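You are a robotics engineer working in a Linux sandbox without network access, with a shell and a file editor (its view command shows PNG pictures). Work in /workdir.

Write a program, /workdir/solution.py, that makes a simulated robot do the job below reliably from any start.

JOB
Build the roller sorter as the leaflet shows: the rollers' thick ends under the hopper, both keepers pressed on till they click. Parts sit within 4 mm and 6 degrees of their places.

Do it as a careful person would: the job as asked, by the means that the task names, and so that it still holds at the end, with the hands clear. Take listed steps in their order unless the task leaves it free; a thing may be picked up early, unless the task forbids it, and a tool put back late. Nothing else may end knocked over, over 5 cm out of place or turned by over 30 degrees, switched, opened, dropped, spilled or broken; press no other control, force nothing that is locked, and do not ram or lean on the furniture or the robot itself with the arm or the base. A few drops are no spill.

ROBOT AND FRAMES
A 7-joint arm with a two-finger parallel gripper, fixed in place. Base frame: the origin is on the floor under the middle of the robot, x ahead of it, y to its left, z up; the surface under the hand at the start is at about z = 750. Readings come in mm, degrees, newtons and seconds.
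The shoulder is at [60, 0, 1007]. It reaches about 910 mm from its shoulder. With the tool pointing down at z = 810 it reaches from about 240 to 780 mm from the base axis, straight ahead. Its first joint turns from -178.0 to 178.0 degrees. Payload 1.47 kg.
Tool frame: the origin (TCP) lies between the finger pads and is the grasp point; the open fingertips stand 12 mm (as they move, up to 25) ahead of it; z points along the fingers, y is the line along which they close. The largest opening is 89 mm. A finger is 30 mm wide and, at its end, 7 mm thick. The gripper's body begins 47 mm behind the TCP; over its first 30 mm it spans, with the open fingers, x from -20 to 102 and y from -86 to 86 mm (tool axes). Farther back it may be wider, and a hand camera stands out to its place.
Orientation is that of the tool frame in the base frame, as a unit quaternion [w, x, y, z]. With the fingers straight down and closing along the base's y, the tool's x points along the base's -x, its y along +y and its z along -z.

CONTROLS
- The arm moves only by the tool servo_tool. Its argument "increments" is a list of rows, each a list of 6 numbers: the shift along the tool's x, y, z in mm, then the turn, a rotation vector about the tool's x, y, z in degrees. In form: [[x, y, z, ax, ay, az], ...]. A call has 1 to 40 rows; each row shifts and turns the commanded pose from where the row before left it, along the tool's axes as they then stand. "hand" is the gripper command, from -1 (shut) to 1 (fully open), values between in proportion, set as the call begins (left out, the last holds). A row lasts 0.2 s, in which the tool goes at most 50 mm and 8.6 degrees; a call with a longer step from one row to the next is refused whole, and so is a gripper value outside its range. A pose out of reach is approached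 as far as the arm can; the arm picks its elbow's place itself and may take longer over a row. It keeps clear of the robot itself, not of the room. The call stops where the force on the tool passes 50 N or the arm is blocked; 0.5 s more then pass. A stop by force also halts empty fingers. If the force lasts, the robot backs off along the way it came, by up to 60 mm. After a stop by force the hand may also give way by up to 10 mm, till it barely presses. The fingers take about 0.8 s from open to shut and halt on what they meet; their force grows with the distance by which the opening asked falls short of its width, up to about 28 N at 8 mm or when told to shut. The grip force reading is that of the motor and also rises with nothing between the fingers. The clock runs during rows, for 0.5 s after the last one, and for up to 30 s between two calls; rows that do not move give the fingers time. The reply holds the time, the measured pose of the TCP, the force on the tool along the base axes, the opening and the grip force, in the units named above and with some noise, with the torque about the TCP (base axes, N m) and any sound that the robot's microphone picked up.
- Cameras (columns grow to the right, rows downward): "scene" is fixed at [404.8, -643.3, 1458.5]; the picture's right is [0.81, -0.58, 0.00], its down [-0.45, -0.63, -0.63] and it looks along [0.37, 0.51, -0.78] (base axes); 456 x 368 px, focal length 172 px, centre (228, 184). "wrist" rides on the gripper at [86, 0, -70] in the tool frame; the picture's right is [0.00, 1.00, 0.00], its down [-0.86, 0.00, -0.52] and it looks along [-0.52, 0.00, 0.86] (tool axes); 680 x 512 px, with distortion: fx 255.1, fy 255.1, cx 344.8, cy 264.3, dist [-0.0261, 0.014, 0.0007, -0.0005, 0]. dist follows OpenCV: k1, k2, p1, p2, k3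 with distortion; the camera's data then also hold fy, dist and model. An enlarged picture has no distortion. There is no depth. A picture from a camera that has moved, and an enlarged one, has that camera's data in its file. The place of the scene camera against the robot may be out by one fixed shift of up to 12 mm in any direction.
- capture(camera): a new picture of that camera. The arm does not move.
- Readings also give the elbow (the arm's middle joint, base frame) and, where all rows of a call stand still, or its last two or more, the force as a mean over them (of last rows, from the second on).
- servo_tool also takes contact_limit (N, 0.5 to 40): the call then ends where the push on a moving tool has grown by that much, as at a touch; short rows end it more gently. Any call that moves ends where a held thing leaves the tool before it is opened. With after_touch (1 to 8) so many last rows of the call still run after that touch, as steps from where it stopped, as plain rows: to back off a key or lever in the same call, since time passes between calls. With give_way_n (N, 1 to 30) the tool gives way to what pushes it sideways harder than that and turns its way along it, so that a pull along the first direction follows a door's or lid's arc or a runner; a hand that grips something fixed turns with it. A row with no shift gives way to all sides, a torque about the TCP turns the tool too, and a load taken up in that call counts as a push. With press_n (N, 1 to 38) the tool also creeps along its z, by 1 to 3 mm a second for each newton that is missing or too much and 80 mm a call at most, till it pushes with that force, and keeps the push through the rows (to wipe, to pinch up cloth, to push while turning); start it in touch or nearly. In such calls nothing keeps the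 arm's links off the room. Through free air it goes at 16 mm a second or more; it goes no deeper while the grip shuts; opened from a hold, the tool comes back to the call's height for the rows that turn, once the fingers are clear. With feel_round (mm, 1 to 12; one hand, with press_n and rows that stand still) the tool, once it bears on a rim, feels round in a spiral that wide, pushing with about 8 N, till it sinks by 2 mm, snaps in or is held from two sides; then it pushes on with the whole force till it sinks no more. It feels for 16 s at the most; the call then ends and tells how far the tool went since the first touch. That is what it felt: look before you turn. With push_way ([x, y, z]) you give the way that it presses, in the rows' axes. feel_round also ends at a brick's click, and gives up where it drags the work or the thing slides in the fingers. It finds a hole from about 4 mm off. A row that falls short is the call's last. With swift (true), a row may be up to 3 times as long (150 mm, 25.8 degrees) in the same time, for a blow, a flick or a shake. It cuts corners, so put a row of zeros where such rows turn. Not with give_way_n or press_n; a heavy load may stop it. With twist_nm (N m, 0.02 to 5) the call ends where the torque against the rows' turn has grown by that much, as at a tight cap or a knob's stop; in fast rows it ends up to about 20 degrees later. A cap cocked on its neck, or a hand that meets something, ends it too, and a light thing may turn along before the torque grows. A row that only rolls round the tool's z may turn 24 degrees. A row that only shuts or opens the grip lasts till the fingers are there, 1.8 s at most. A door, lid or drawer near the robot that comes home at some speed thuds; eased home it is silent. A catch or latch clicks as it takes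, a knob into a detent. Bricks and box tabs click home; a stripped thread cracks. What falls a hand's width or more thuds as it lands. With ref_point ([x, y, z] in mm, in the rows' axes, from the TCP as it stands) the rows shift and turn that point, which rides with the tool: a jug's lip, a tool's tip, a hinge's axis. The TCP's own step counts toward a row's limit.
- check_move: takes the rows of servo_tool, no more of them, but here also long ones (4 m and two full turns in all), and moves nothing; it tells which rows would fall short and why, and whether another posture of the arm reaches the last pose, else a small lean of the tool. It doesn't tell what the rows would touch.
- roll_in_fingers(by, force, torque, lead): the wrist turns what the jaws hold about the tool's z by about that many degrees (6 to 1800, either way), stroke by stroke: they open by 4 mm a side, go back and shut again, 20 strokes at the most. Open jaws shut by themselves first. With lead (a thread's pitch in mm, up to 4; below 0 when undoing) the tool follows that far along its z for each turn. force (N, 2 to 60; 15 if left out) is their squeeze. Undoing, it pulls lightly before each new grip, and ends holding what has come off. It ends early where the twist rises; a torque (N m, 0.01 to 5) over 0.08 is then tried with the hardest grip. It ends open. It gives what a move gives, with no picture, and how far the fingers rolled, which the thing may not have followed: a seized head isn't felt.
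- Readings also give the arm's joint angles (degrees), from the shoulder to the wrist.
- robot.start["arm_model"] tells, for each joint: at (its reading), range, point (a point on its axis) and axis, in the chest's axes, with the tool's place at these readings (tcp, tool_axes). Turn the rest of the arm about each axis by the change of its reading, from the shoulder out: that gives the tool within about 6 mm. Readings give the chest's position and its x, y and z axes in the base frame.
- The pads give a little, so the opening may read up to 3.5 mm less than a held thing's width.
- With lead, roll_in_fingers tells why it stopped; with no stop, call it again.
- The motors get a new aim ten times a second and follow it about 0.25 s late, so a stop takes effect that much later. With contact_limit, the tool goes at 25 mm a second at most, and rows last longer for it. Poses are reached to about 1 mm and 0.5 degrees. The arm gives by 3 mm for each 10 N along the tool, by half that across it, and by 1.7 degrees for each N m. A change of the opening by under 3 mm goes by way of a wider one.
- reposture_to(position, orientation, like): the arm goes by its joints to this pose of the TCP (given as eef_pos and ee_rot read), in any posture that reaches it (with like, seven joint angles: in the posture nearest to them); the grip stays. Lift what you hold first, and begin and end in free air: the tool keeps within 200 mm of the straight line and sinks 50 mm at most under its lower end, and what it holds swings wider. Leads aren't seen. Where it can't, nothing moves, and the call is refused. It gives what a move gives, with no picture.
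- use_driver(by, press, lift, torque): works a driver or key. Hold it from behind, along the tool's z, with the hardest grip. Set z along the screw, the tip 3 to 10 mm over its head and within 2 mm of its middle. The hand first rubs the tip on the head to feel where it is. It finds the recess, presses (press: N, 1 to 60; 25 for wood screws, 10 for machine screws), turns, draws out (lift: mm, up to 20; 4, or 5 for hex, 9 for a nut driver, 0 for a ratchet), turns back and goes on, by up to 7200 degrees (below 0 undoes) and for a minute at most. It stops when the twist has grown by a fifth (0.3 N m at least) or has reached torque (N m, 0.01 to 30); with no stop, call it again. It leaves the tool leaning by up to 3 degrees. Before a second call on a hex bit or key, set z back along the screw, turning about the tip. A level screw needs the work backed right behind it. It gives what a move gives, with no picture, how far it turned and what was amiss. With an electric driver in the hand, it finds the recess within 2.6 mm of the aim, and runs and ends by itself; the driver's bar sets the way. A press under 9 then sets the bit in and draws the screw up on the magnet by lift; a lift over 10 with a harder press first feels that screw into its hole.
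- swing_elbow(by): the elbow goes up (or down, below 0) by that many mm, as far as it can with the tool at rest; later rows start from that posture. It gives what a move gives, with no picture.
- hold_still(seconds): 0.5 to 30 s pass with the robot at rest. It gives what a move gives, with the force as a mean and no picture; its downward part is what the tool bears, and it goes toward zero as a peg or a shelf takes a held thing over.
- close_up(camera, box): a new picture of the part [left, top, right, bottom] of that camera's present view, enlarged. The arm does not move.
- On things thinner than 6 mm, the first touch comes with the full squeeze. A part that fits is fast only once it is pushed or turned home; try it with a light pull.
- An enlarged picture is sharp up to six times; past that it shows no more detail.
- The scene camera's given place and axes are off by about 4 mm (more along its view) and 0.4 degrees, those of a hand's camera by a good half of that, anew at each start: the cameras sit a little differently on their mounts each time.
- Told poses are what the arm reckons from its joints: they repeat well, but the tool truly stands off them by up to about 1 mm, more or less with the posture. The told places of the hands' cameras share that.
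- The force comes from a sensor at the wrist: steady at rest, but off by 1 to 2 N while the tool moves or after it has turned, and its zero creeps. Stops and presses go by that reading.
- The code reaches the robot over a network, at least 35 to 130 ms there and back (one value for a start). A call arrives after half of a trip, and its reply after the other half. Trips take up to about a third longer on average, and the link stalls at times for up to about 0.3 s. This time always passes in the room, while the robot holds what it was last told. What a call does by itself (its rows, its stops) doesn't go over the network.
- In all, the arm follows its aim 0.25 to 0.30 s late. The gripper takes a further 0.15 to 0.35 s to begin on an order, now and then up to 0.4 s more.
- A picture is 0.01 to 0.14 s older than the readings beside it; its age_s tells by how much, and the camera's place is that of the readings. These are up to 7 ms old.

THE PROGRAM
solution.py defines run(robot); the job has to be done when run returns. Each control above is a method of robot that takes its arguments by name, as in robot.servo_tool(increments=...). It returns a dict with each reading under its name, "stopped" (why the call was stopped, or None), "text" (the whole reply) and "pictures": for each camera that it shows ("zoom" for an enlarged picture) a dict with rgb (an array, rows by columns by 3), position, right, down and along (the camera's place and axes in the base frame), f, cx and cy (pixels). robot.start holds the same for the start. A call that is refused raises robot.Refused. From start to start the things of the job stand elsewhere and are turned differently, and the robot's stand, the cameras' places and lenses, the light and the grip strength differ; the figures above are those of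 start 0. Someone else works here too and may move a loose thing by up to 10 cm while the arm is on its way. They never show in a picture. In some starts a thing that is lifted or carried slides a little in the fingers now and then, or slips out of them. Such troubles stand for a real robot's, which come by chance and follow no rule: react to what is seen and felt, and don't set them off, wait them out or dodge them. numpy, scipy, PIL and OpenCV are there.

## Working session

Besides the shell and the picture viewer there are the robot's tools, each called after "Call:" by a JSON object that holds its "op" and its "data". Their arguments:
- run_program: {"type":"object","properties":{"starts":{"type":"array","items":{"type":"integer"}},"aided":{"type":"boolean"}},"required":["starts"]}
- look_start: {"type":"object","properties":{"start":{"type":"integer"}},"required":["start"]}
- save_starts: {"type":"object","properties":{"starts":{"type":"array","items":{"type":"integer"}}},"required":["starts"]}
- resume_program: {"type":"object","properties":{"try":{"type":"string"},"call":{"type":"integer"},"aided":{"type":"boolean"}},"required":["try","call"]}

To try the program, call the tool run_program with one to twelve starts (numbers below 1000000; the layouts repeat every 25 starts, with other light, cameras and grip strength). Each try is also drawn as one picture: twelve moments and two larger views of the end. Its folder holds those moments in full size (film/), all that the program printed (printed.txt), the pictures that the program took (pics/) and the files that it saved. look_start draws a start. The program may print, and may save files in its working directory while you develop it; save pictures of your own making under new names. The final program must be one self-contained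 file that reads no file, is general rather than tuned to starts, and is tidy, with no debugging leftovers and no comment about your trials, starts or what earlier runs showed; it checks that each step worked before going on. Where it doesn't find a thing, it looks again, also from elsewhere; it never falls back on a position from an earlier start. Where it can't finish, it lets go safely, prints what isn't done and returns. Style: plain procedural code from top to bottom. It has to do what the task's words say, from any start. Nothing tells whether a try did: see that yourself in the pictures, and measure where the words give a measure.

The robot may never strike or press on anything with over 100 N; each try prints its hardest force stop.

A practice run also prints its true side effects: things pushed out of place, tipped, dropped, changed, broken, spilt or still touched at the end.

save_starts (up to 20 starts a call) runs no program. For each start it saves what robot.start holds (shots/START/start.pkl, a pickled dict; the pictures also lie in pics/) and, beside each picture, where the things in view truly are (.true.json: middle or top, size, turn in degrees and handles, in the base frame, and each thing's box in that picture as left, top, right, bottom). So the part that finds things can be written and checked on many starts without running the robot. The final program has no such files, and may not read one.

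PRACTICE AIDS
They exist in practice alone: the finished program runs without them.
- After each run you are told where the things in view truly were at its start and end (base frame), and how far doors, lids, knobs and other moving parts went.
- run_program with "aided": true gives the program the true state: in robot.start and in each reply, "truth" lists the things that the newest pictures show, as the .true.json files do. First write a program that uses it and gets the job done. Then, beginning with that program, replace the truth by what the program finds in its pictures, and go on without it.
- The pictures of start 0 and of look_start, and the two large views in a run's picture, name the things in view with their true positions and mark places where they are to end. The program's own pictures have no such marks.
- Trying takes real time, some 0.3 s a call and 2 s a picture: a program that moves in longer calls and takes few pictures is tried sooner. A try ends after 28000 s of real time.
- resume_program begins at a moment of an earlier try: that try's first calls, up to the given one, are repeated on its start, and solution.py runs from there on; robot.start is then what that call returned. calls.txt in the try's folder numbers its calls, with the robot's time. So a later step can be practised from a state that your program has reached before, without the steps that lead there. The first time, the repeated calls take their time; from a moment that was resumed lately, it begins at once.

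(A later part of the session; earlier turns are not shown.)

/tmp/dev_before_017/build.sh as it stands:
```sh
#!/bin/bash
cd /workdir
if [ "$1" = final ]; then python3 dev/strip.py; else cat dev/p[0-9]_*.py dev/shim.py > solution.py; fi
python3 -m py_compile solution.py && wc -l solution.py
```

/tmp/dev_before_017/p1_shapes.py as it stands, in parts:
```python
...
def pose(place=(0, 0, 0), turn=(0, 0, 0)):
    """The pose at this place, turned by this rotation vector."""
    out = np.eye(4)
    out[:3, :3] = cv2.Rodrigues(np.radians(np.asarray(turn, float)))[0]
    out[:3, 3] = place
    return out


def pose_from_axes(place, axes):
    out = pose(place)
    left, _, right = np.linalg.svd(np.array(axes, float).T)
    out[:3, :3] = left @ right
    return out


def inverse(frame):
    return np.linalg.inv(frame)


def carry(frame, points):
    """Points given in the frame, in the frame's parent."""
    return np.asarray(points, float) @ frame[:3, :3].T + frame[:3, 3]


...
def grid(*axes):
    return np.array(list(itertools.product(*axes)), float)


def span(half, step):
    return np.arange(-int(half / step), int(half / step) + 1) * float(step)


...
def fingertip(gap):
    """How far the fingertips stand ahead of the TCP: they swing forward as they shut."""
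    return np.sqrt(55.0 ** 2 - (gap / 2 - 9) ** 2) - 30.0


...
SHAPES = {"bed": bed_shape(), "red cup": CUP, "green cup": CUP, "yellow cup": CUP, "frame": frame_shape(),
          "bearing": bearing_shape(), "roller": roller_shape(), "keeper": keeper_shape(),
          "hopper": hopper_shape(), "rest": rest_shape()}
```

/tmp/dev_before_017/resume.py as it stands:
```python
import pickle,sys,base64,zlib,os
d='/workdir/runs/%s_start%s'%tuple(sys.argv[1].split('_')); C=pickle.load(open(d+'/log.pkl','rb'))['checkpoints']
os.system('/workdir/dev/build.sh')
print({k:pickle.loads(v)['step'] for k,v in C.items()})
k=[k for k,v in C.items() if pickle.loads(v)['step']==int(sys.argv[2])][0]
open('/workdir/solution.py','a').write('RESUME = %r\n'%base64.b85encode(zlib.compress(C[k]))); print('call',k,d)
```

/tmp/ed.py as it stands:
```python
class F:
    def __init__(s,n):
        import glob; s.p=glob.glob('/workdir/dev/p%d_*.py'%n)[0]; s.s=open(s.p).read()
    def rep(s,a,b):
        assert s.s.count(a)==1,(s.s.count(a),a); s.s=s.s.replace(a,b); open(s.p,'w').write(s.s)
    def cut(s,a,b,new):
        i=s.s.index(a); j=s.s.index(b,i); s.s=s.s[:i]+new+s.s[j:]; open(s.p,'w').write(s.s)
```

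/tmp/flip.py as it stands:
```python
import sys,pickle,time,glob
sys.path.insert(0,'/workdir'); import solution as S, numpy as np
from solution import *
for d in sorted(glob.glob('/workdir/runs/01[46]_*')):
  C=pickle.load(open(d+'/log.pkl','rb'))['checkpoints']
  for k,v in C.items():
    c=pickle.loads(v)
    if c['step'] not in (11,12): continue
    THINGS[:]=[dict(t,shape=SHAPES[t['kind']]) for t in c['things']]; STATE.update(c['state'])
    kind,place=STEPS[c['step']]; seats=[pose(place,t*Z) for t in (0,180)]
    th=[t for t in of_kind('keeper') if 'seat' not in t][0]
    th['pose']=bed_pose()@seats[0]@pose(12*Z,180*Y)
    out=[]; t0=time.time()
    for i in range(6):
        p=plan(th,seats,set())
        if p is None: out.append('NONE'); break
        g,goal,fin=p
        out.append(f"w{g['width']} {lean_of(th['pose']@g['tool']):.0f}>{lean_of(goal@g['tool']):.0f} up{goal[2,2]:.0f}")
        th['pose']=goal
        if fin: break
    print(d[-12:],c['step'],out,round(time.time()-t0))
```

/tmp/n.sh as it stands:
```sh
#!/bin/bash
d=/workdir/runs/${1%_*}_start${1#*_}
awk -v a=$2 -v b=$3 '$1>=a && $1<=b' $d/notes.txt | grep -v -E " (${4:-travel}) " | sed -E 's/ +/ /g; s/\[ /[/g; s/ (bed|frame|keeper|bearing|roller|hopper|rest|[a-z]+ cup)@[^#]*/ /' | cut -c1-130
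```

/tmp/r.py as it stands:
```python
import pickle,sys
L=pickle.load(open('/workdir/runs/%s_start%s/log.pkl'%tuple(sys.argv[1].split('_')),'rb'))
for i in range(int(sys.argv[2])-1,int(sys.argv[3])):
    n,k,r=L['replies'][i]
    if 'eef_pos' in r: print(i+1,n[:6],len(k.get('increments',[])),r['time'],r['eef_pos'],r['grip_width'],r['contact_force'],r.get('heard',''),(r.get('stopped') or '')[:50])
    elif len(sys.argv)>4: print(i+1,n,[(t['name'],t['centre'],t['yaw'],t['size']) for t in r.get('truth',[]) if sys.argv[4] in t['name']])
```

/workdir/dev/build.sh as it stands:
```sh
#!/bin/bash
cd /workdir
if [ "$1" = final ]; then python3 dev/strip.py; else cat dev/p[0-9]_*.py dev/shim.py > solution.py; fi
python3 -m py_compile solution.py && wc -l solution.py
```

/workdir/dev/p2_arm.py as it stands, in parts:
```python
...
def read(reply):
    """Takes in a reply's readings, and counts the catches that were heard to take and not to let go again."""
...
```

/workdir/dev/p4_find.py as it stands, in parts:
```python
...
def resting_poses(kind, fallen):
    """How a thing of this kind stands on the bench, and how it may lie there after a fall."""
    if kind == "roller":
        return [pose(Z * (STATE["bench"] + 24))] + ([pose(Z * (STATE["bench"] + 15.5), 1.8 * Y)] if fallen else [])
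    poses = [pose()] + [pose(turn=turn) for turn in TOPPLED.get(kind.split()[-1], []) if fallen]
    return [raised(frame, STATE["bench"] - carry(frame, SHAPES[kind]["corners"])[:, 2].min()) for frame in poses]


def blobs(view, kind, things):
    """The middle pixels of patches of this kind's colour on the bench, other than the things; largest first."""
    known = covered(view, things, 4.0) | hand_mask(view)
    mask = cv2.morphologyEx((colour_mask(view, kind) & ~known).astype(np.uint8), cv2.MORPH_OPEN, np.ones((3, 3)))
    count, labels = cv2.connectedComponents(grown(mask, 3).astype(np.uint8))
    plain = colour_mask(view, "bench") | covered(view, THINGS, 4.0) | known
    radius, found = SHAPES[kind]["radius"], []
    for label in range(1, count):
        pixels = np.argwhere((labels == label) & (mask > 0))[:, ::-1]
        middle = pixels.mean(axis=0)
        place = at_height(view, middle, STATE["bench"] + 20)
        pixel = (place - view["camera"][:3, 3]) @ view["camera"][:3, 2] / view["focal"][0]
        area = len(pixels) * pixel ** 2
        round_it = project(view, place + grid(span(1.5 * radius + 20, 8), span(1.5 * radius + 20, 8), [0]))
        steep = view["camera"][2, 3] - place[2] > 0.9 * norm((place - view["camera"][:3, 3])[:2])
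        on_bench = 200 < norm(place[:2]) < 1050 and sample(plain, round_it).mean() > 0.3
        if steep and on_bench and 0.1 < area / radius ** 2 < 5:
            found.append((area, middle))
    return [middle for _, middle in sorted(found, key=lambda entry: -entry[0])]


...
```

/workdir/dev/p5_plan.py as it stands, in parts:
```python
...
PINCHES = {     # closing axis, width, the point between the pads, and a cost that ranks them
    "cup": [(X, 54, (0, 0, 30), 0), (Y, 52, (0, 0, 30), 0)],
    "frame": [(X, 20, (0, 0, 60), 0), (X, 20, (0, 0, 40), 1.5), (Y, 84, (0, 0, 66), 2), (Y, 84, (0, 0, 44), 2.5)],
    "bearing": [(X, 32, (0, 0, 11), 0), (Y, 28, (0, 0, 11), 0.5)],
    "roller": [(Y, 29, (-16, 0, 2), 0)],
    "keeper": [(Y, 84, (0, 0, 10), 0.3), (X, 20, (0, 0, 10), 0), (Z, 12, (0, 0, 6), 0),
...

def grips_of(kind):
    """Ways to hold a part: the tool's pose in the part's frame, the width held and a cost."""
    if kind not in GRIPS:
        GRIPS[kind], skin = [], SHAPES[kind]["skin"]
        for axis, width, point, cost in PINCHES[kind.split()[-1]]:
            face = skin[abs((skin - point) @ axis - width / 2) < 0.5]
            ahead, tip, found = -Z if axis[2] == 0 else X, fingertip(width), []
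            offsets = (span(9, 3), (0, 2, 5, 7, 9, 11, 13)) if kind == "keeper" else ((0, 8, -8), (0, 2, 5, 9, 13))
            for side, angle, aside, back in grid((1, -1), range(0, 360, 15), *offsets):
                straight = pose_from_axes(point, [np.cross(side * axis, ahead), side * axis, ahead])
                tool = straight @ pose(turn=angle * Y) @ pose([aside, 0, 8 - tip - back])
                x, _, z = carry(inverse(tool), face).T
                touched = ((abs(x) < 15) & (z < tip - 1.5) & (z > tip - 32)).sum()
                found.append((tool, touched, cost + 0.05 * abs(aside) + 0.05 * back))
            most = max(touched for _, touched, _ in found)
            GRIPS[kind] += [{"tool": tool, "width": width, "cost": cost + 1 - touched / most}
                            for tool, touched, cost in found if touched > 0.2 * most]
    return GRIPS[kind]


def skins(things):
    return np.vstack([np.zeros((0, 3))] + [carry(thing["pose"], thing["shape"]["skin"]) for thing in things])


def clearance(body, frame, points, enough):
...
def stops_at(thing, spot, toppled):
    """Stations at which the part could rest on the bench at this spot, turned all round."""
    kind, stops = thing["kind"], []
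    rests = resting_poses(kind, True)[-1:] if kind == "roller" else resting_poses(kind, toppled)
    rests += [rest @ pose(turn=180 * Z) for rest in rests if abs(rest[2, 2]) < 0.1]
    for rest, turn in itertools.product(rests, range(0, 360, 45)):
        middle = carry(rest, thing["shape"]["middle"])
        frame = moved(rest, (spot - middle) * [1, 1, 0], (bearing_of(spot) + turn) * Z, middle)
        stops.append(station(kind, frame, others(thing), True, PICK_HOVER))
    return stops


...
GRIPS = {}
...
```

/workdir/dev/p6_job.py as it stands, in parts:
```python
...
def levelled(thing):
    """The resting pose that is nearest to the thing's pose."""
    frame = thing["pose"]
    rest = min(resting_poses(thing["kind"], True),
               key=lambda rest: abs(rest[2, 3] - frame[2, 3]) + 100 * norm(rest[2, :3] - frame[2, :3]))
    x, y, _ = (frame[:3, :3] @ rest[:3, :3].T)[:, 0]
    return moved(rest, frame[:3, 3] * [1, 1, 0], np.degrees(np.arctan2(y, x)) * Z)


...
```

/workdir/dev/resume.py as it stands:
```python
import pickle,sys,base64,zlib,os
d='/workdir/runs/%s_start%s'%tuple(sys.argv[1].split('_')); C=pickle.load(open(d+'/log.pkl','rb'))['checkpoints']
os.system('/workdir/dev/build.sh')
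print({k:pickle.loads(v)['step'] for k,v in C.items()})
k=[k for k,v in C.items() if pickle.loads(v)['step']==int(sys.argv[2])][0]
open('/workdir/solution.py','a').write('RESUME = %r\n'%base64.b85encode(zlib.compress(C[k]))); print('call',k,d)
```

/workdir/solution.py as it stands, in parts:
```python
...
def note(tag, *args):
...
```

```bash
cd /workdir; export OMP_NUM_THREADS=1; python3 - <<'E'
exec(open('/tmp/ed.py').read())
f=F(5)
f.cut('''def grips_of(kind):''','''def skins(things):''','''def grips_of(kind):
    """Ways to hold a part: the tool's pose in the part's frame, the width held and a cost.

    A keeper is so thin that it can be turned over only when pinched by a corner, which is a last resort.
    """
    if kind not in GRIPS:
        GRIPS[kind], skin = [], SHAPES[kind]["skin"]
        asides, least = (span(8, 4), 0.08) if kind == "keeper" else (span(8, 8), 0.2)
        for axis, width, point, cost in PINCHES[kind.split()[-1]]:
            face = skin[abs((skin - point) @ axis - width / 2) < 0.5]
            ahead, tip, found = -Z if axis[2] == 0 else X, fingertip(width), []
            for side, angle, aside, back in grid((1, -1), range(0, 360, 15), asides, (0, 2, 5, 9, 13)):
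                straight = pose_from_axes(point, [np.cross(side * axis, ahead), side * axis, ahead])
                tool = straight @ pose(turn=angle * Y) @ pose([aside, 0, 8 - tip - back])
                x, _, z = carry(inverse(tool), face).T
                touched = ((abs(x) < 15) & (z < tip - 1.5) & (z > tip - 32)).sum()
                found.append((tool, touched, cost + 0.05 * abs(aside) + 0.05 * back))
            most = max(touched for _, touched, _ in found)
            GRIPS[kind] += [{"tool": tool, "width": width, "cost": cost + 1 - touched / most + 4 * (touched <= 0.2 * most)}
                            for tool, touched, cost in found if touched > least * most]
    return GRIPS[kind]


''')
E
dev/build.sh; python3 /tmp/flip2.py | grep -E "level|src" | cut -c1-100; python3 /tmp/flip.py
```

```text
1872 solution.py
014_start158 [418.14 -62.84 853.5 ] src {(84, 30): 35, (84, 15): 74, (84, 0): 50, (20, 15): 16, (20,
  level {(0, 0, 1): 8, (-1, 0, 0): 5, (1, 0, 0): 5} 2
  level {(-1, 0, 0): 3, (0, 0, -1): 8, (1, 0, 0): 3} 11
  level {} 0
  level {} 0
016_start176 [665.76 -80.08 852.5 ] src {(84, 15): 96, (84, 0): 50, (84, 30): 12, (20, 15): 16, (20,
  level {(0, 0, 1): 8} 0
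  level {(-1, 0, 0): 6, (1, 0, 0): 6} 0
  level {(-1, 0, 0): 2, (0, 0, -1): 4, (1, 0, 0): 2} 4
  level {(0, 0, -1): 4} 4
016_start176 [442.15 -79.19 852.24] src {(84, 30): 63, (84, 15): 93, (84, 0): 50, (84, 45): 9, (20, 
  level {(0, 0, 1): 8, (-1, 0, 0): 8, (1, 0, 0): 8} 12
  level {(0, 0, -1): 8} 8
  level {} 0
  level {} 0
014_start156 11 ['w84 30>60 up0', 'w84 60>30 up1'] 9
014_start156 12 ['w84 30>60 up0', 'w84 60>30 up1'] 7
014_start157 11 ['w84 30>60 up0', 'w12 0>0 up0', 'w84 60>30 up1'] 8
014_start157 12 ['w84 60>30 up0', 'w84 60>30 up1'] 5
014_start158 11 ['w84 1>0 up-1', 'w84 60>30 up0', 'w84 60>29 up1'] 8
014_start158 12 ['w84 1>0 up-1', 'w84 60>30 up0', 'w84 60>30 up1'] 7
014_start159 11 ['w84 60>30 up0', 'w84 60>30 up1'] 9
014_start159 12 ['w84 60>30 up0', 'w84 60>30 up1'] 5
016_start160 11 ['w84 30>60 up0', 'w84 60>30 up1'] 7
016_start160 12 ['w84 30>60 up0', 'w84 60>30 up1'] 7
016_start162 11 ['w84 30>60 up0', 'w84 60>30 up1'] 7
016_start176 11 ['w84 0>0 up-1', 'w84 60>30 up0', 'w84 30>60 up1', 'w84 0>0 up1'] 9
016_start176 12 ['w84 60>30 up0', 'w84 60>30 up1'] 6
016_start177 11 ['w84 60>30 up0', 'w84 60>30 up1'] 7
016_start177 12 ['w84 30>60 up0', 'w84 60>30 up1'] 6
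016_start179 11 ['w84 30>60 up0', 'w84 60>30 up1'] 8
016_start179 12 ['w84 60>30 up0', 'w84 60>30 up1'] 7
```

```bash
cd /workdir; python3 dev/resume.py 016_162 11
```

```text
1872 solution.py
{40: 0, 60: 1, 80: 2, 100: 3, 120: 4, 142: 5, 164: 6, 192: 7, 214: 8, 235: 9, 256: 10, 276: 11}
call 276 /workdir/runs/016_start162
```

Call:
{"op": "resume_program", "data": {"try": "016_start162", "call": 290, "aided": true}}

```text
start 162: the program ran to its end; ended at 1123 s after 325 calls; force stops 0; side effects: none; picture: runs/018_start162/film.png
truly, at the start (base frame, mm): sorter bed middle [563.0, 4.0, 817.0], turned 1.0 degrees; red catch cup middle [487.0, -363.0, 771.0], turned 119.0 degrees; green catch cup middle [455.0, -148.0, 771.0], turned 87.0 degrees; yellow catch cup middle [643.0, -350.0, 771.0], turned -16.0 degrees; end frame middle [534.0, 272.0, 796.0], turned -110.0 degrees; bronze bearing middle [419.0, 338.0, 760.0], turned 118.0 degrees; bronze bearing middle [622.0, 126.0, 760.0], turned 124.0 degrees; end frame middle [502.0, 327.0, 796.0], turned -97.0 degrees; bronze bearing middle [536.0, 191.0, 760.0], turned 71.0 degrees; bronze bearing middle [577.0, 455.0, 760.0], turned 2.0 degrees; stepped roller middle [674.0, -140.0, 773.0], turned 80.0 degrees; stepped roller middle [663.0, -201.0, 773.0], turned 80.0 degrees; blue hopper middle [746.0, 337.0, 772.0], turned -29.0 degrees; orange keeper middle [627.0, 331.0, 756.0], turned 151.0 degrees; orange keeper middle [734.0, 171.0, 756.0], turned 85.0 degrees; roller rest middle [675.0, -171.0, 763.0], turned -10.0 degrees
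truly, at the end (base frame, mm): sorter bed middle [563.0, 4.0, 817.0], turned 1.0 degrees; red catch cup middle [501.0, 4.0, 779.0], turned 0.0 degrees; green catch cup middle [563.0, 4.0, 779.0], turned -180.0 degrees; yellow catch cup middle [626.0, 5.0, 779.0], turned 1.0 degrees; end frame middle [451.0, 2.0, 804.0], turned 1.0 degrees; bronze bearing middle [676.0, 25.0, 830.0], turned -179.0 degrees; end frame middle [676.0, 5.0, 805.0], turned -179.0 degrees; bronze bearing middle [676.0, -16.0, 830.0], turned -179.0 degrees; stepped roller middle [557.0, 24.0, 833.0], turned 91.0 degrees; stepped roller middle [557.0, -17.0, 833.0], turned 91.0 degrees; blue hopper middle [495.0, 24.0, 875.0], turned 1.0 degrees; orange keeper middle [676.0, 5.0, 846.0], turned -180.0 degrees; orange keeper middle [451.0, 2.0, 846.0], turned 0.0 degrees; roller rest middle [675.0, -171.0, 763.0], turned -10.0 degrees; leaflet middle [916.0, 139.0, 883.0], turned -89.0 degrees
truly, parts that move: second cardboard box left flap turns from -90 (shut) to 60 (open) degrees: 7 at the start, 7 to 7 on the way, 7 at the end
The sorter is built.
calls 325 cpu 69 4 LOST keeper|40 PRESSED -8.85 [0.1|46 PRESSED -8.85 [-0.3|48 FLIP keeper|61 SLID 0.95 [|81 SLID 0.92 [|81 ASIDE keeper|87 SLID 1.00 [-2.57|125 PRESSED -8.81 [|131 PRESSED -8.71 [0.1|133 FLIP keeper|146 SLID 0.97 [|165 STOPPED reposture_to the|165 HEARD thud|166 SLIPPED 0.00 [457.9|168 LOST keeper|202 PRESSED -8.65 [-0.3|208 PRESSED -8.85 [0.|210 FLIP keeper|223 SLID 1.00 [-1.|247 SLID 0.96 [-4.22|251 HEARD snap|274 HEARD snap|286 MISSED hopper|291 LOST hopper|311 SLID 0.97 [1.1|316 SLID 0.94 [-0.78
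```

```bash
cd /workdir; /tmp/n.sh 018_162 46 256 "travel|seek|sorter|seat" | head -120; python3 - <<'E'
import pickle,json
R=pickle.load(open('/workdir/runs/018_start162/log.pkl','rb'))['replies']
last=None
for i,r in enumerate(R[:256]):
    for x in r[2].get('truth') or []:
        if 'keeper' in x['name'] and x['centre'][:2]!=[627.0, 331.0]:
            s=(x['centre'],x['yaw'],x['tilt'])
            if s!=last and (last is None or abs(last[2]-s[2])>5): print(i+1,s)
            last=s
E
```

```text
46 PRESSED -8.85 [-0.3 0.4 1.3] 0
48 FLIP 
48 plan keeper 84 29.84 60.00 False [439.28 2.29 857.68]
52 locate 0.90 #13
55 down [0.01 -0.56 -0.58] [0.1 0.2 0. ]
56 shut 84.00 84 [-0.8 0.1 1.2]
57 lifted 84.00 [-0.1 0.1 -0.2]
61 SLID 0.95 [2.5 -0.37 -1.66] [-0.06 3.49 0.05] #14
63 lowered 2.15 [-0.1 0.1 0.5] 0
65 plan keeper 84 60.00 29.84 True [459.88 186.59 774.06]
69 locate 0.89 #15
72 down [0.58 -0.14 1.76] [0. -0.2 0. ]
73 shut 84.00 84 [0.3 -0.1 0.8]
74 lifted 84.00 [0. 0. -0.5]
81 SLID 0.92 [1.11 -0.91 -2.49] [-0.13 6.58 0.11] #18
81 off [3.32 0.29 36.36] [0.05 6.81 0.12]
81 ASIDE 
87 SLID 1.00 [-2.57 0.62 3.67] [0.05 -2.58 -0.05] #21
89 lowered -0.48 [-0.1 0. 0.5] 0
91 plan keeper 84 60.04 30.01 True [459.58 185.76 774.06]
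95 locate 0.90 #22
95 plan keeper 84 60.60 30.01 True [439.14 192.55 773.88]
99 locate 0.99 #23
102 down [0.13 -0.65 -0.83] [0.1 0.1 0.1]
103 shut 84.00 84 [-0.1 -0.1 0.1]
104 lifted 84.00 [0. -0.1 -0.3]
111 held 0.95 [-0.69 -0.17 -0.68] [-0.03 -0.14 0.03] #26
111 off [0.49 0.43 36.17] [0.03 -0.23 -0.27]
113 held 0.99 [0.06 0.06 0.22] [-0.04 0.09 0.04] #28
113 off [-0.97 -0.07 14.05] [0.06 -0.07 -0.4 ]
115 lowered 0.16 [-1.3 0.2 0.1] 0
116 held 0.98 [0.11 0.33 0.17] [0.02 0.38 -0.02] #30
116 off [-0.3 1.37 0.08] [0.12 -0.22 0.97]
119 after 0.89 [0.08 0.55 -0.12] [0.07 -0.03 0.02] #32
125 PRESSED -8.81 [0.2 -0.1 0.7] 0
131 PRESSED -8.71 [0.1 0.1 0. ] 0
133 FLIP 
133 plan keeper 84 30.04 60.00 False [439.22 1.39 857.49]
137 locate 0.90 #33
140 down [0.51 -0.33 -0.56] [0. 0. 0.]
141 shut 84.00 84 [-0.3 -0.5 1.5]
142 lifted 84.00 [0.1 0.1 -0.3]
146 SLID 0.97 [2.68 -0.66 -1.31] [0.06 1.36 -0.05] #34
148 lowered 2.24 [-0.1 0. 0.1] 0
150 plan keeper 84 60.00 30.04 True [459.88 186.59 774.06]
154 locate 0.88 #35
154 plan keeper 84 60.10 30.04 True [458.99 185.11 773.83]
158 locate 0.99 #36
161 down [-0.25 -0.22 -0.33] [-0.2 0.2 -0.6]
162 shut 84.00 84 [0.2 -0.1 0.7]
163 lifted 84.00 [0.1 0. -0.4]
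165 STOPPED reposture_to the held thing left the tool; the commanded pose is now the measured one [1.4, 0.2, -0.7]
165 HEARD thud
166 SLIPPED 0.00 [457.9 84.6 959.9]
168 LOST 
173 found keeper 0.84 0.00 #38
173 plan keeper 84 0.06 0.32 True [590.27 126.82 772.65]
176 locate 0.91 #39
179 down [0.21 0.39 0.3 ] [0. 0. 0.]
180 shut 84.00 84 [-0.2 0.3 0.5]
181 lifted 84.00 [-0.2 0. -0.4]
188 held 0.96 [0.47 0.01 0.63] [-0.03 0.01 0.03] #42
188 off [0.21 0.61 34.69] [-0.16 0.15 0.33]
190 held 0.99 [-0.06 0.16 0.05] [-0.01 -0.02 0.01] #44
190 off [0.84 -0.14 15.12] [0.17 -0.07 -0.35]
192 lowered 0.22 [-0.2 0.4 0.9] 0
193 held 0.99 [0.2 -0.55 0.19] [-0.01 -0.03 0.02] #46
193 off [0.91 -0.28 0.05] [-0.3 -0.16 0.24]
196 after 0.99 [-0.59 0.18 0.29] [-0.09 0.51 -0.28] #48
202 PRESSED -8.65 [-0.3 0. 0.5] 0
208 PRESSED -8.85 [0. 0.2 0.2] 0
210 FLIP 
210 plan keeper 84 30.04 60.00 False [439.33 2.27 857.44]
214 locate 0.90 #49
217 down [0.79 -0.23 -0.12] [0.1 0.1 0. ]
218 shut 84.00 84 [-0.8 0.5 0.6]
219 lifted 84.00 [0. 0.3 -0.6]
223 SLID 1.00 [-1. 0.58 2. ] [-0.15 1.24 0.13] #50
225 lowered -2.21 [0.1 0.1 0.4] 0
227 plan keeper 84 60.00 30.04 True [440.12 193.41 774.06]
231 locate 0.87 #51
231 plan keeper 84 60.03 30.04 True [440.9 192.47 774.11]
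235 locate 0.97 #52
238 down [0.63 -0.04 -0.63] [-0.3 0.1 -0.1]
239 shut 84.00 84 [-0.3 -0.1 0.7]
240 lifted 84.00 [0. 0. -0.4]
247 SLID 0.96 [-4.22 -0.6 2.39] [-0.01 -0.24 -0.01] #55
247 off [4.89 -0.52 36.6 ] [-0.16 -0.05 0.2 ]
249 held 0.95 [0.05 0.11 0.01] [-0.07 0.03 0.04] #57
249 off [-1.2 -0.37 15.67] [-0.17 0.01 0.43]
251 HEARD snap
251 lowered -0.15 [3.7 0.3 -1.1] 1
254 after 0.94 [-0.79 0.05 -0.09] [0.12 -0.04 -0.1 ] #59
254 STEP keeper (112, 0, 90)
254 plan keeper 84 0.02 0.32 True [629.41 329.81 772.18]
1 ([708.0, 217.0, 756.0], -132.0, 180)
59 ([451.0, 190.0, 969.0], 160.0, 87)
76 ([453.0, 3.0, 929.0], -180.0, 4)
83 ([607.0, 3.0, 1024.0], 0.0, 34)
85 ([448.0, 191.0, 967.0], 169.0, 87)
106 ([453.0, 3.0, 970.0], 180.0, 180)
144 ([450.0, 190.0, 967.0], 132.0, 90)
165 ([590.0, 128.0, 756.0], 62.0, 180)
221 ([449.0, 190.0, 927.0], 164.0, 87)
242 ([453.0, 3.0, 969.0], 1.0, 0)
```

```bash
cd /workdir; python3 - <<'E'
exec(open('/tmp/ed.py').read())
f=F(4)
f.rep('''def blobs(view, kind, things):''','''def on_both_sides(rests):
    """These resting poses; and for those in which the thing lies on its side, also on its opposite side."""
    return rests + [rest @ pose(turn=180 * Z) for rest in rests if abs(rest[2, 2]) < 0.1]


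def blobs(view, kind, things):''')
f=F(5)
f.rep('''else resting_poses(kind, toppled)
    rests += [rest @ pose(turn=180 * Z) for rest in rests if abs(rest[2, 2]) < 0.1]
''','''else on_both_sides(resting_poses(kind, toppled))
''')
f=F(6)
f.rep('''    rest = min(resting_poses(thing["kind"], True),''','''    rest = min(on_both_sides(resting_poses(thing["kind"], True)),''')
E
python3 dev/resume.py 016_161 0; python3 /tmp/r.py 016_161 33 46 "sorter bed" | cut -c1-200
```

```text
1876 solution.py
{40: 0}
call 40 /workdir/runs/016_start161
33 repost 0 54.0 [707.9, 93.2, 960.2] 88.8 [0.2, -0.4, -0.3]  
34 close_up [('sorter bed', [709.0, 108.0, 817.0], -108.0, [290.0, 144.0, 134.0])]
35 repost 0 57.7 [597.1, 87.7, 980.6] 88.8 [0.2, 0.4, -0.2]  
36 close_up [('sorter bed', [709.0, 108.0, 817.0], -108.0, [290.0, 144.0, 134.0])]
37 repost 0 60.9 [723.1, 107.7, 959.8] 88.8 [0.3, 0.1, 0.0]  
38 close_up [('sorter bed', [709.0, 108.0, 817.0], -108.0, [290.0, 144.0, 134.0])]
39 repost 0 64.7 [703.5, 117.1, 959.8] 88.8 [0.3, 0.2, -0.3]  
40 close_up [('sorter bed', [709.0, 108.0, 817.0], -108.0, [290.0, 144.0, 134.0])]
41 repost 0 75.8 [407.9, -359.8, 859.8] 88.8 [0.0, 0.0, 0.1]  
42 close_up [('sorter bed', [634.0, 145.0, 817.0], -109.0, [290.0, 144.0, 134.0])]
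43 servo_ 2 77.9 [408.4, -359.7, 860.0] 66.0 [0.0, 0.1, 0.0]  
44 servo_ 1 78.7 [408.0, -361.5, 859.8] 66.0 [0.2, 0.2, 0.0]  
45 servo_ 17 82.7 [408.3, -361.6, 795.7] 66.0 [-0.1, 0.0, 0.2]  
46 servo_ 2 84.1 [408.1, -361.4, 795.7] 54.0 [-0.3, 0.1, 0.3]  
```

Call:
{"op": "resume_program", "data": {"try": "016_start161", "call": 41, "aided": true}}

```text
start 161: the program ran to its end; ended at 720 s after 383 calls; force stops 0; side effects: none; picture: runs/019_start161/film.png
truly, at the start (base frame, mm): sorter bed middle [709.0, 108.0, 817.0], turned -108.0 degrees; red catch cup middle [407.0, -361.0, 771.0], turned -7.0 degrees; green catch cup middle [296.0, -155.0, 771.0], turned -55.0 degrees; yellow catch cup middle [556.0, -358.0, 771.0], turned 28.0 degrees; end frame middle [526.0, 268.0, 796.0], turned -95.0 degrees; bronze bearing middle [364.0, 474.0, 760.0], turned -81.0 degrees; bronze bearing middle [329.0, 288.0, 760.0], turned -137.0 degrees; end frame middle [542.0, 382.0, 796.0], turned -84.0 degrees; bronze bearing middle [555.0, 504.0, 760.0], turned -48.0 degrees; bronze bearing middle [484.0, 68.0, 760.0], turned -30.0 degrees; stepped roller middle [633.0, -163.0, 773.0], turned 99.0 degrees; stepped roller middle [643.0, -224.0, 773.0], turned 99.0 degrees; blue hopper middle [752.0, 349.0, 772.0], turned 59.0 degrees; orange keeper middle [502.0, 201.0, 756.0], turned 117.0 degrees; orange keeper middle [679.0, 459.0, 756.0], turned -180.0 degrees; roller rest middle [644.0, -192.0, 763.0], turned 9.0 degrees
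truly, at the end (base frame, mm): sorter bed middle [634.0, 145.0, 817.0], turned -109.0 degrees; red catch cup middle [655.0, 205.0, 779.0], turned -109.0 degrees; green catch cup middle [635.0, 145.0, 779.0], turned 71.0 degrees; yellow catch cup middle [614.0, 85.0, 779.0], turned 71.0 degrees; end frame middle [671.0, 251.0, 804.0], turned -109.0 degrees; bronze bearing middle [579.0, 46.0, 830.0], turned -109.0 degrees; bronze bearing middle [618.0, 32.0, 830.0], turned 71.0 degrees; end frame middle [598.0, 39.0, 805.0], turned -109.0 degrees; bronze bearing middle [652.0, 257.0, 830.0], turned -109.0 degrees; bronze bearing middle [690.0, 245.0, 830.0], turned -109.0 degrees; stepped roller middle [657.0, 146.0, 833.0], turned -19.0 degrees; stepped roller middle [617.0, 158.0, 833.0], turned -19.0 degrees; blue hopper middle [676.0, 203.0, 875.0], turned -109.0 degrees; orange keeper middle [671.0, 251.0, 846.0], turned -109.0 degrees; orange keeper middle [598.0, 39.0, 846.0], turned -109.0 degrees; leaflet middle [934.0, 70.0, 883.0], turned -90.0 degrees
truly, parts that move: second cardboard box left flap turns from -90 (shut) to 60 (open) degrees: 7 at the start, 7 to 7 on the way, 7 at the end
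The sorter is built.
calls 383 cpu 56 9 STOPPED reposture_to the|9 HEARD thud|10 SLIPPED 0.00 [|12 LOST red cup|32 SLID 0.98 [0.41|37 STOPPED servo_tool stopped|198 SLID 1.00 [|226 STUCK bearing|303 HEARD snap|326 HEARD snap|341 REFUSED reposture_to it|370 STOPPED servo_tool stopped
```

```bash
cd /workdir; /tmp/n.sh 019_161 0 42 "seat" | head -70; /tmp/n.sh 019_161 336 385 "seat|final"; grep -c . runs/019_start161/notes.txt; grep "after" runs/019_start161/notes.txt | awk '{printf "%s ", $3}'
```

```text
0 STEP red cup (-63, 0, 8)
0 plan red cup 54 0.03 0.04 True [407.44 -367.61 795. ]
0 travel 2 859.80 860.00 [-46.62 14.3 -0.03 117.65 0. 48.02 50.59]
2 locate 0.96 #0
5 down [-0.11 0.24 -0.02] [-0.2 -0.1 0.2]
6 shut 54.00 54 [0.1 -0.1 0.8]
7 lifted 54.00 [-0.1 -0.1 -0.3]
7 travel 2 940.60 958.83 [14.49 50.44 -0.02 43.74 0.06 85.81 -147.72]
9 STOPPED reposture_to the held thing left the tool; the commanded pose is now the measured one [1.6, 5.5, -0.2]
9 HEARD thud
10 SLIPPED 0.00 [625.4 -210.4 963.4]
12 LOST 
12 travel 2 1013.28 1040.60 [9.5 18.19 -0.03 86.16 0.01 60.65 -0.01]
14 sorter 0.10 #1
14 travel 2 1040.60 1010.60 [9.5 18.04 -0.03 91.27 0.01 55.69 -0.01]
16 sorter 0.09 #2
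16 sorter 0.87 #3
16 travel 2 1010.60 950.60 [-38.82 12.3 -0.03 104.42 0.01 63.27 -0.01]
17 seek red cup [462. -323.36 832.66]
19 found red cup 0.97 0.00 #4
19 plan red cup 54 0.07 0.12 True [493.28 -320.7 796.41]
19 travel 2 950.60 861.41 [-36.53 19.8 -0.02 109.48 0.02 50.65 20.87]
21 locate 0.97 #5
24 down [0.5 -0.24 0.15] [-0.3 0. -0.2]
25 shut 54.00 54 [-0.2 0.1 0.5]
26 lifted 54.00 [-0.1 -0.1 -0.4]
26 travel 2 940.60 958.22 [19.01 32.6 -0.02 73.58 -0.05 73.58 -142.05]
29 sorter 0.80 #6
31 sorter 0.90 #7
32 SLID 0.98 [0.41 0.47 6.84] [-0.03 -0.42 0.05] #8
32 off [-0.95 0.28 25.38] [-0.23 -0.52 0.19]
34 held 0.97 [0.27 0.02 0.24] [-0. 0.01 0.03] #10
34 off [-1.46 0.09 12.07] [0.21 -0.16 0.21]
36 lowered 8.77 [-1.5 -0.5 0.7] 0
37 STOPPED servo_tool stopped in row 3: it sank and bears again, or is held from two sides; the commanded pose is now the measured
38 felt -0.33 [0.1 -0.1 0.4]
39 held 0.97 [-0.2 -0.02 -0.15] [0.02 -0.11 -0.01] #12
39 off [-0.49 -0.26 -0.29] [0.02 -0.32 -0.16]
42 after 0.99 [-0.73 -0.36 0.21] [-0.07 -0.28 -0.1 ] #14
42 STEP green cup (0, 0, 8)
42 plan green cup 52 0.03 0.21 True [297.46 -153.81 795.3 ]
42 travel 2 940.60 940.60 [-33.02 -36.83 0.01 153.71 0.04 63.11 21.81]
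337 down [0.17 -0.38 -0.58] [0. 0. -0.1]
338 shut 26.00 26 [0.1 0. 0.1]
339 lifted 26.00 [0. 0. -0.4]
339 travel 3 940.60 940.60 [33.01 39.64 -0.02 64.25 0.01 106.15 -0.01]
341 REFUSED reposture_to it found no way there; nothing moved
346 held 0.95 [0.19 -0.09 0.39] [0.03 0.18 -0. ] #136
348 lowered -0.51 [0.3 0. 0.3] 2
350 plan hopper 26 0.00 0.46 True [489.35 279.07 783.45]
350 travel 2 940.60 940.60 [33.04 9.36 -0.04 110.02 0.01 60.63 -0.01]
354 locate 0.95 #137
357 down [-0.29 0.13 -0.16] [0.3 0.2 0.3]
358 shut 26.00 26 [0.4 -0.1 0.3]
359 lifted 26.00 [-0.1 0.1 -0.5]
359 travel 2 940.60 947.25 [16.18 48.29 0.01 49.29 0.47 82.79 35.07]
362 sorter 0.76 #138
364 sorter 0.77 #139
365 held 0.90 [-0.13 -0.69 0.06] [-0.01 0.04 0.04] #140
365 off [-0.85 -1.17 56.45] [0.38 0. -0.1 ]
367 held 0.93 [-0.28 -0.05 -0.08] [-0.01 -0.05 0.04] #142
367 off [-0.41 -0.03 35.37] [0.38 -0. -0.17]
369 lowered 27.11 [-2. -0.4 0.1] 2
370 STOPPED servo_tool stopped in row 3: it sank and bears again, or is held from two sides; the commanded pose is now the measure
371 felt -0.24 [-0.1 0. 0.5]
372 held 0.91 [-0.05 -0.22 0.14] [0.01 -0.05 0.02] #144
372 off [-0.35 -1.14 -0.13] [-0.16 -0.41 -0.4 ]
375 after 0.93 [0.01 -1.67 -0.7 ] [-0.74 -1.94 0.01] #146
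375 travel 3 940.60 1040.60 [9.57 24.73 -0.03 72.12 0.01 83.15 85.4 ]
379 sorter 0.85 #147
380 travel 2 1040.60 1040.60 [14.19 38.72 -0.03 50.11 0.02 91.16 -0.01]
382 sorter 0.77 #152
344
0.99 0.94 0.99 0.99 0.99 0.98 0.98 0.96 0.98 0.91 0.86 0.80 0.85 0.93 
```

```bash
cd /workdir; cat > dev/strip.py <<'E'
import glob, re, ast
text = ''.join(open(p).read() for p in sorted(glob.glob('/workdir/dev/p[0-9]_*.py')))
lines = [l for l in text.split('\n') if not re.match(r'\s*note\(', l) and not l.rstrip().endswith('# dev')]
text = '\n'.join(lines)
assert 'note(' not in text
ast.parse(text)
open('/workdir/solution.py', 'w').write(text)
E
dev/build.sh final; awk 'length>120' solution.py | wc -l; python3 -m pyflakes solution.py 2>&1 | head; dev/build.sh
```

```text
1783 solution.py
10
python3.13: No module named pyflakes
1876 solution.py
```

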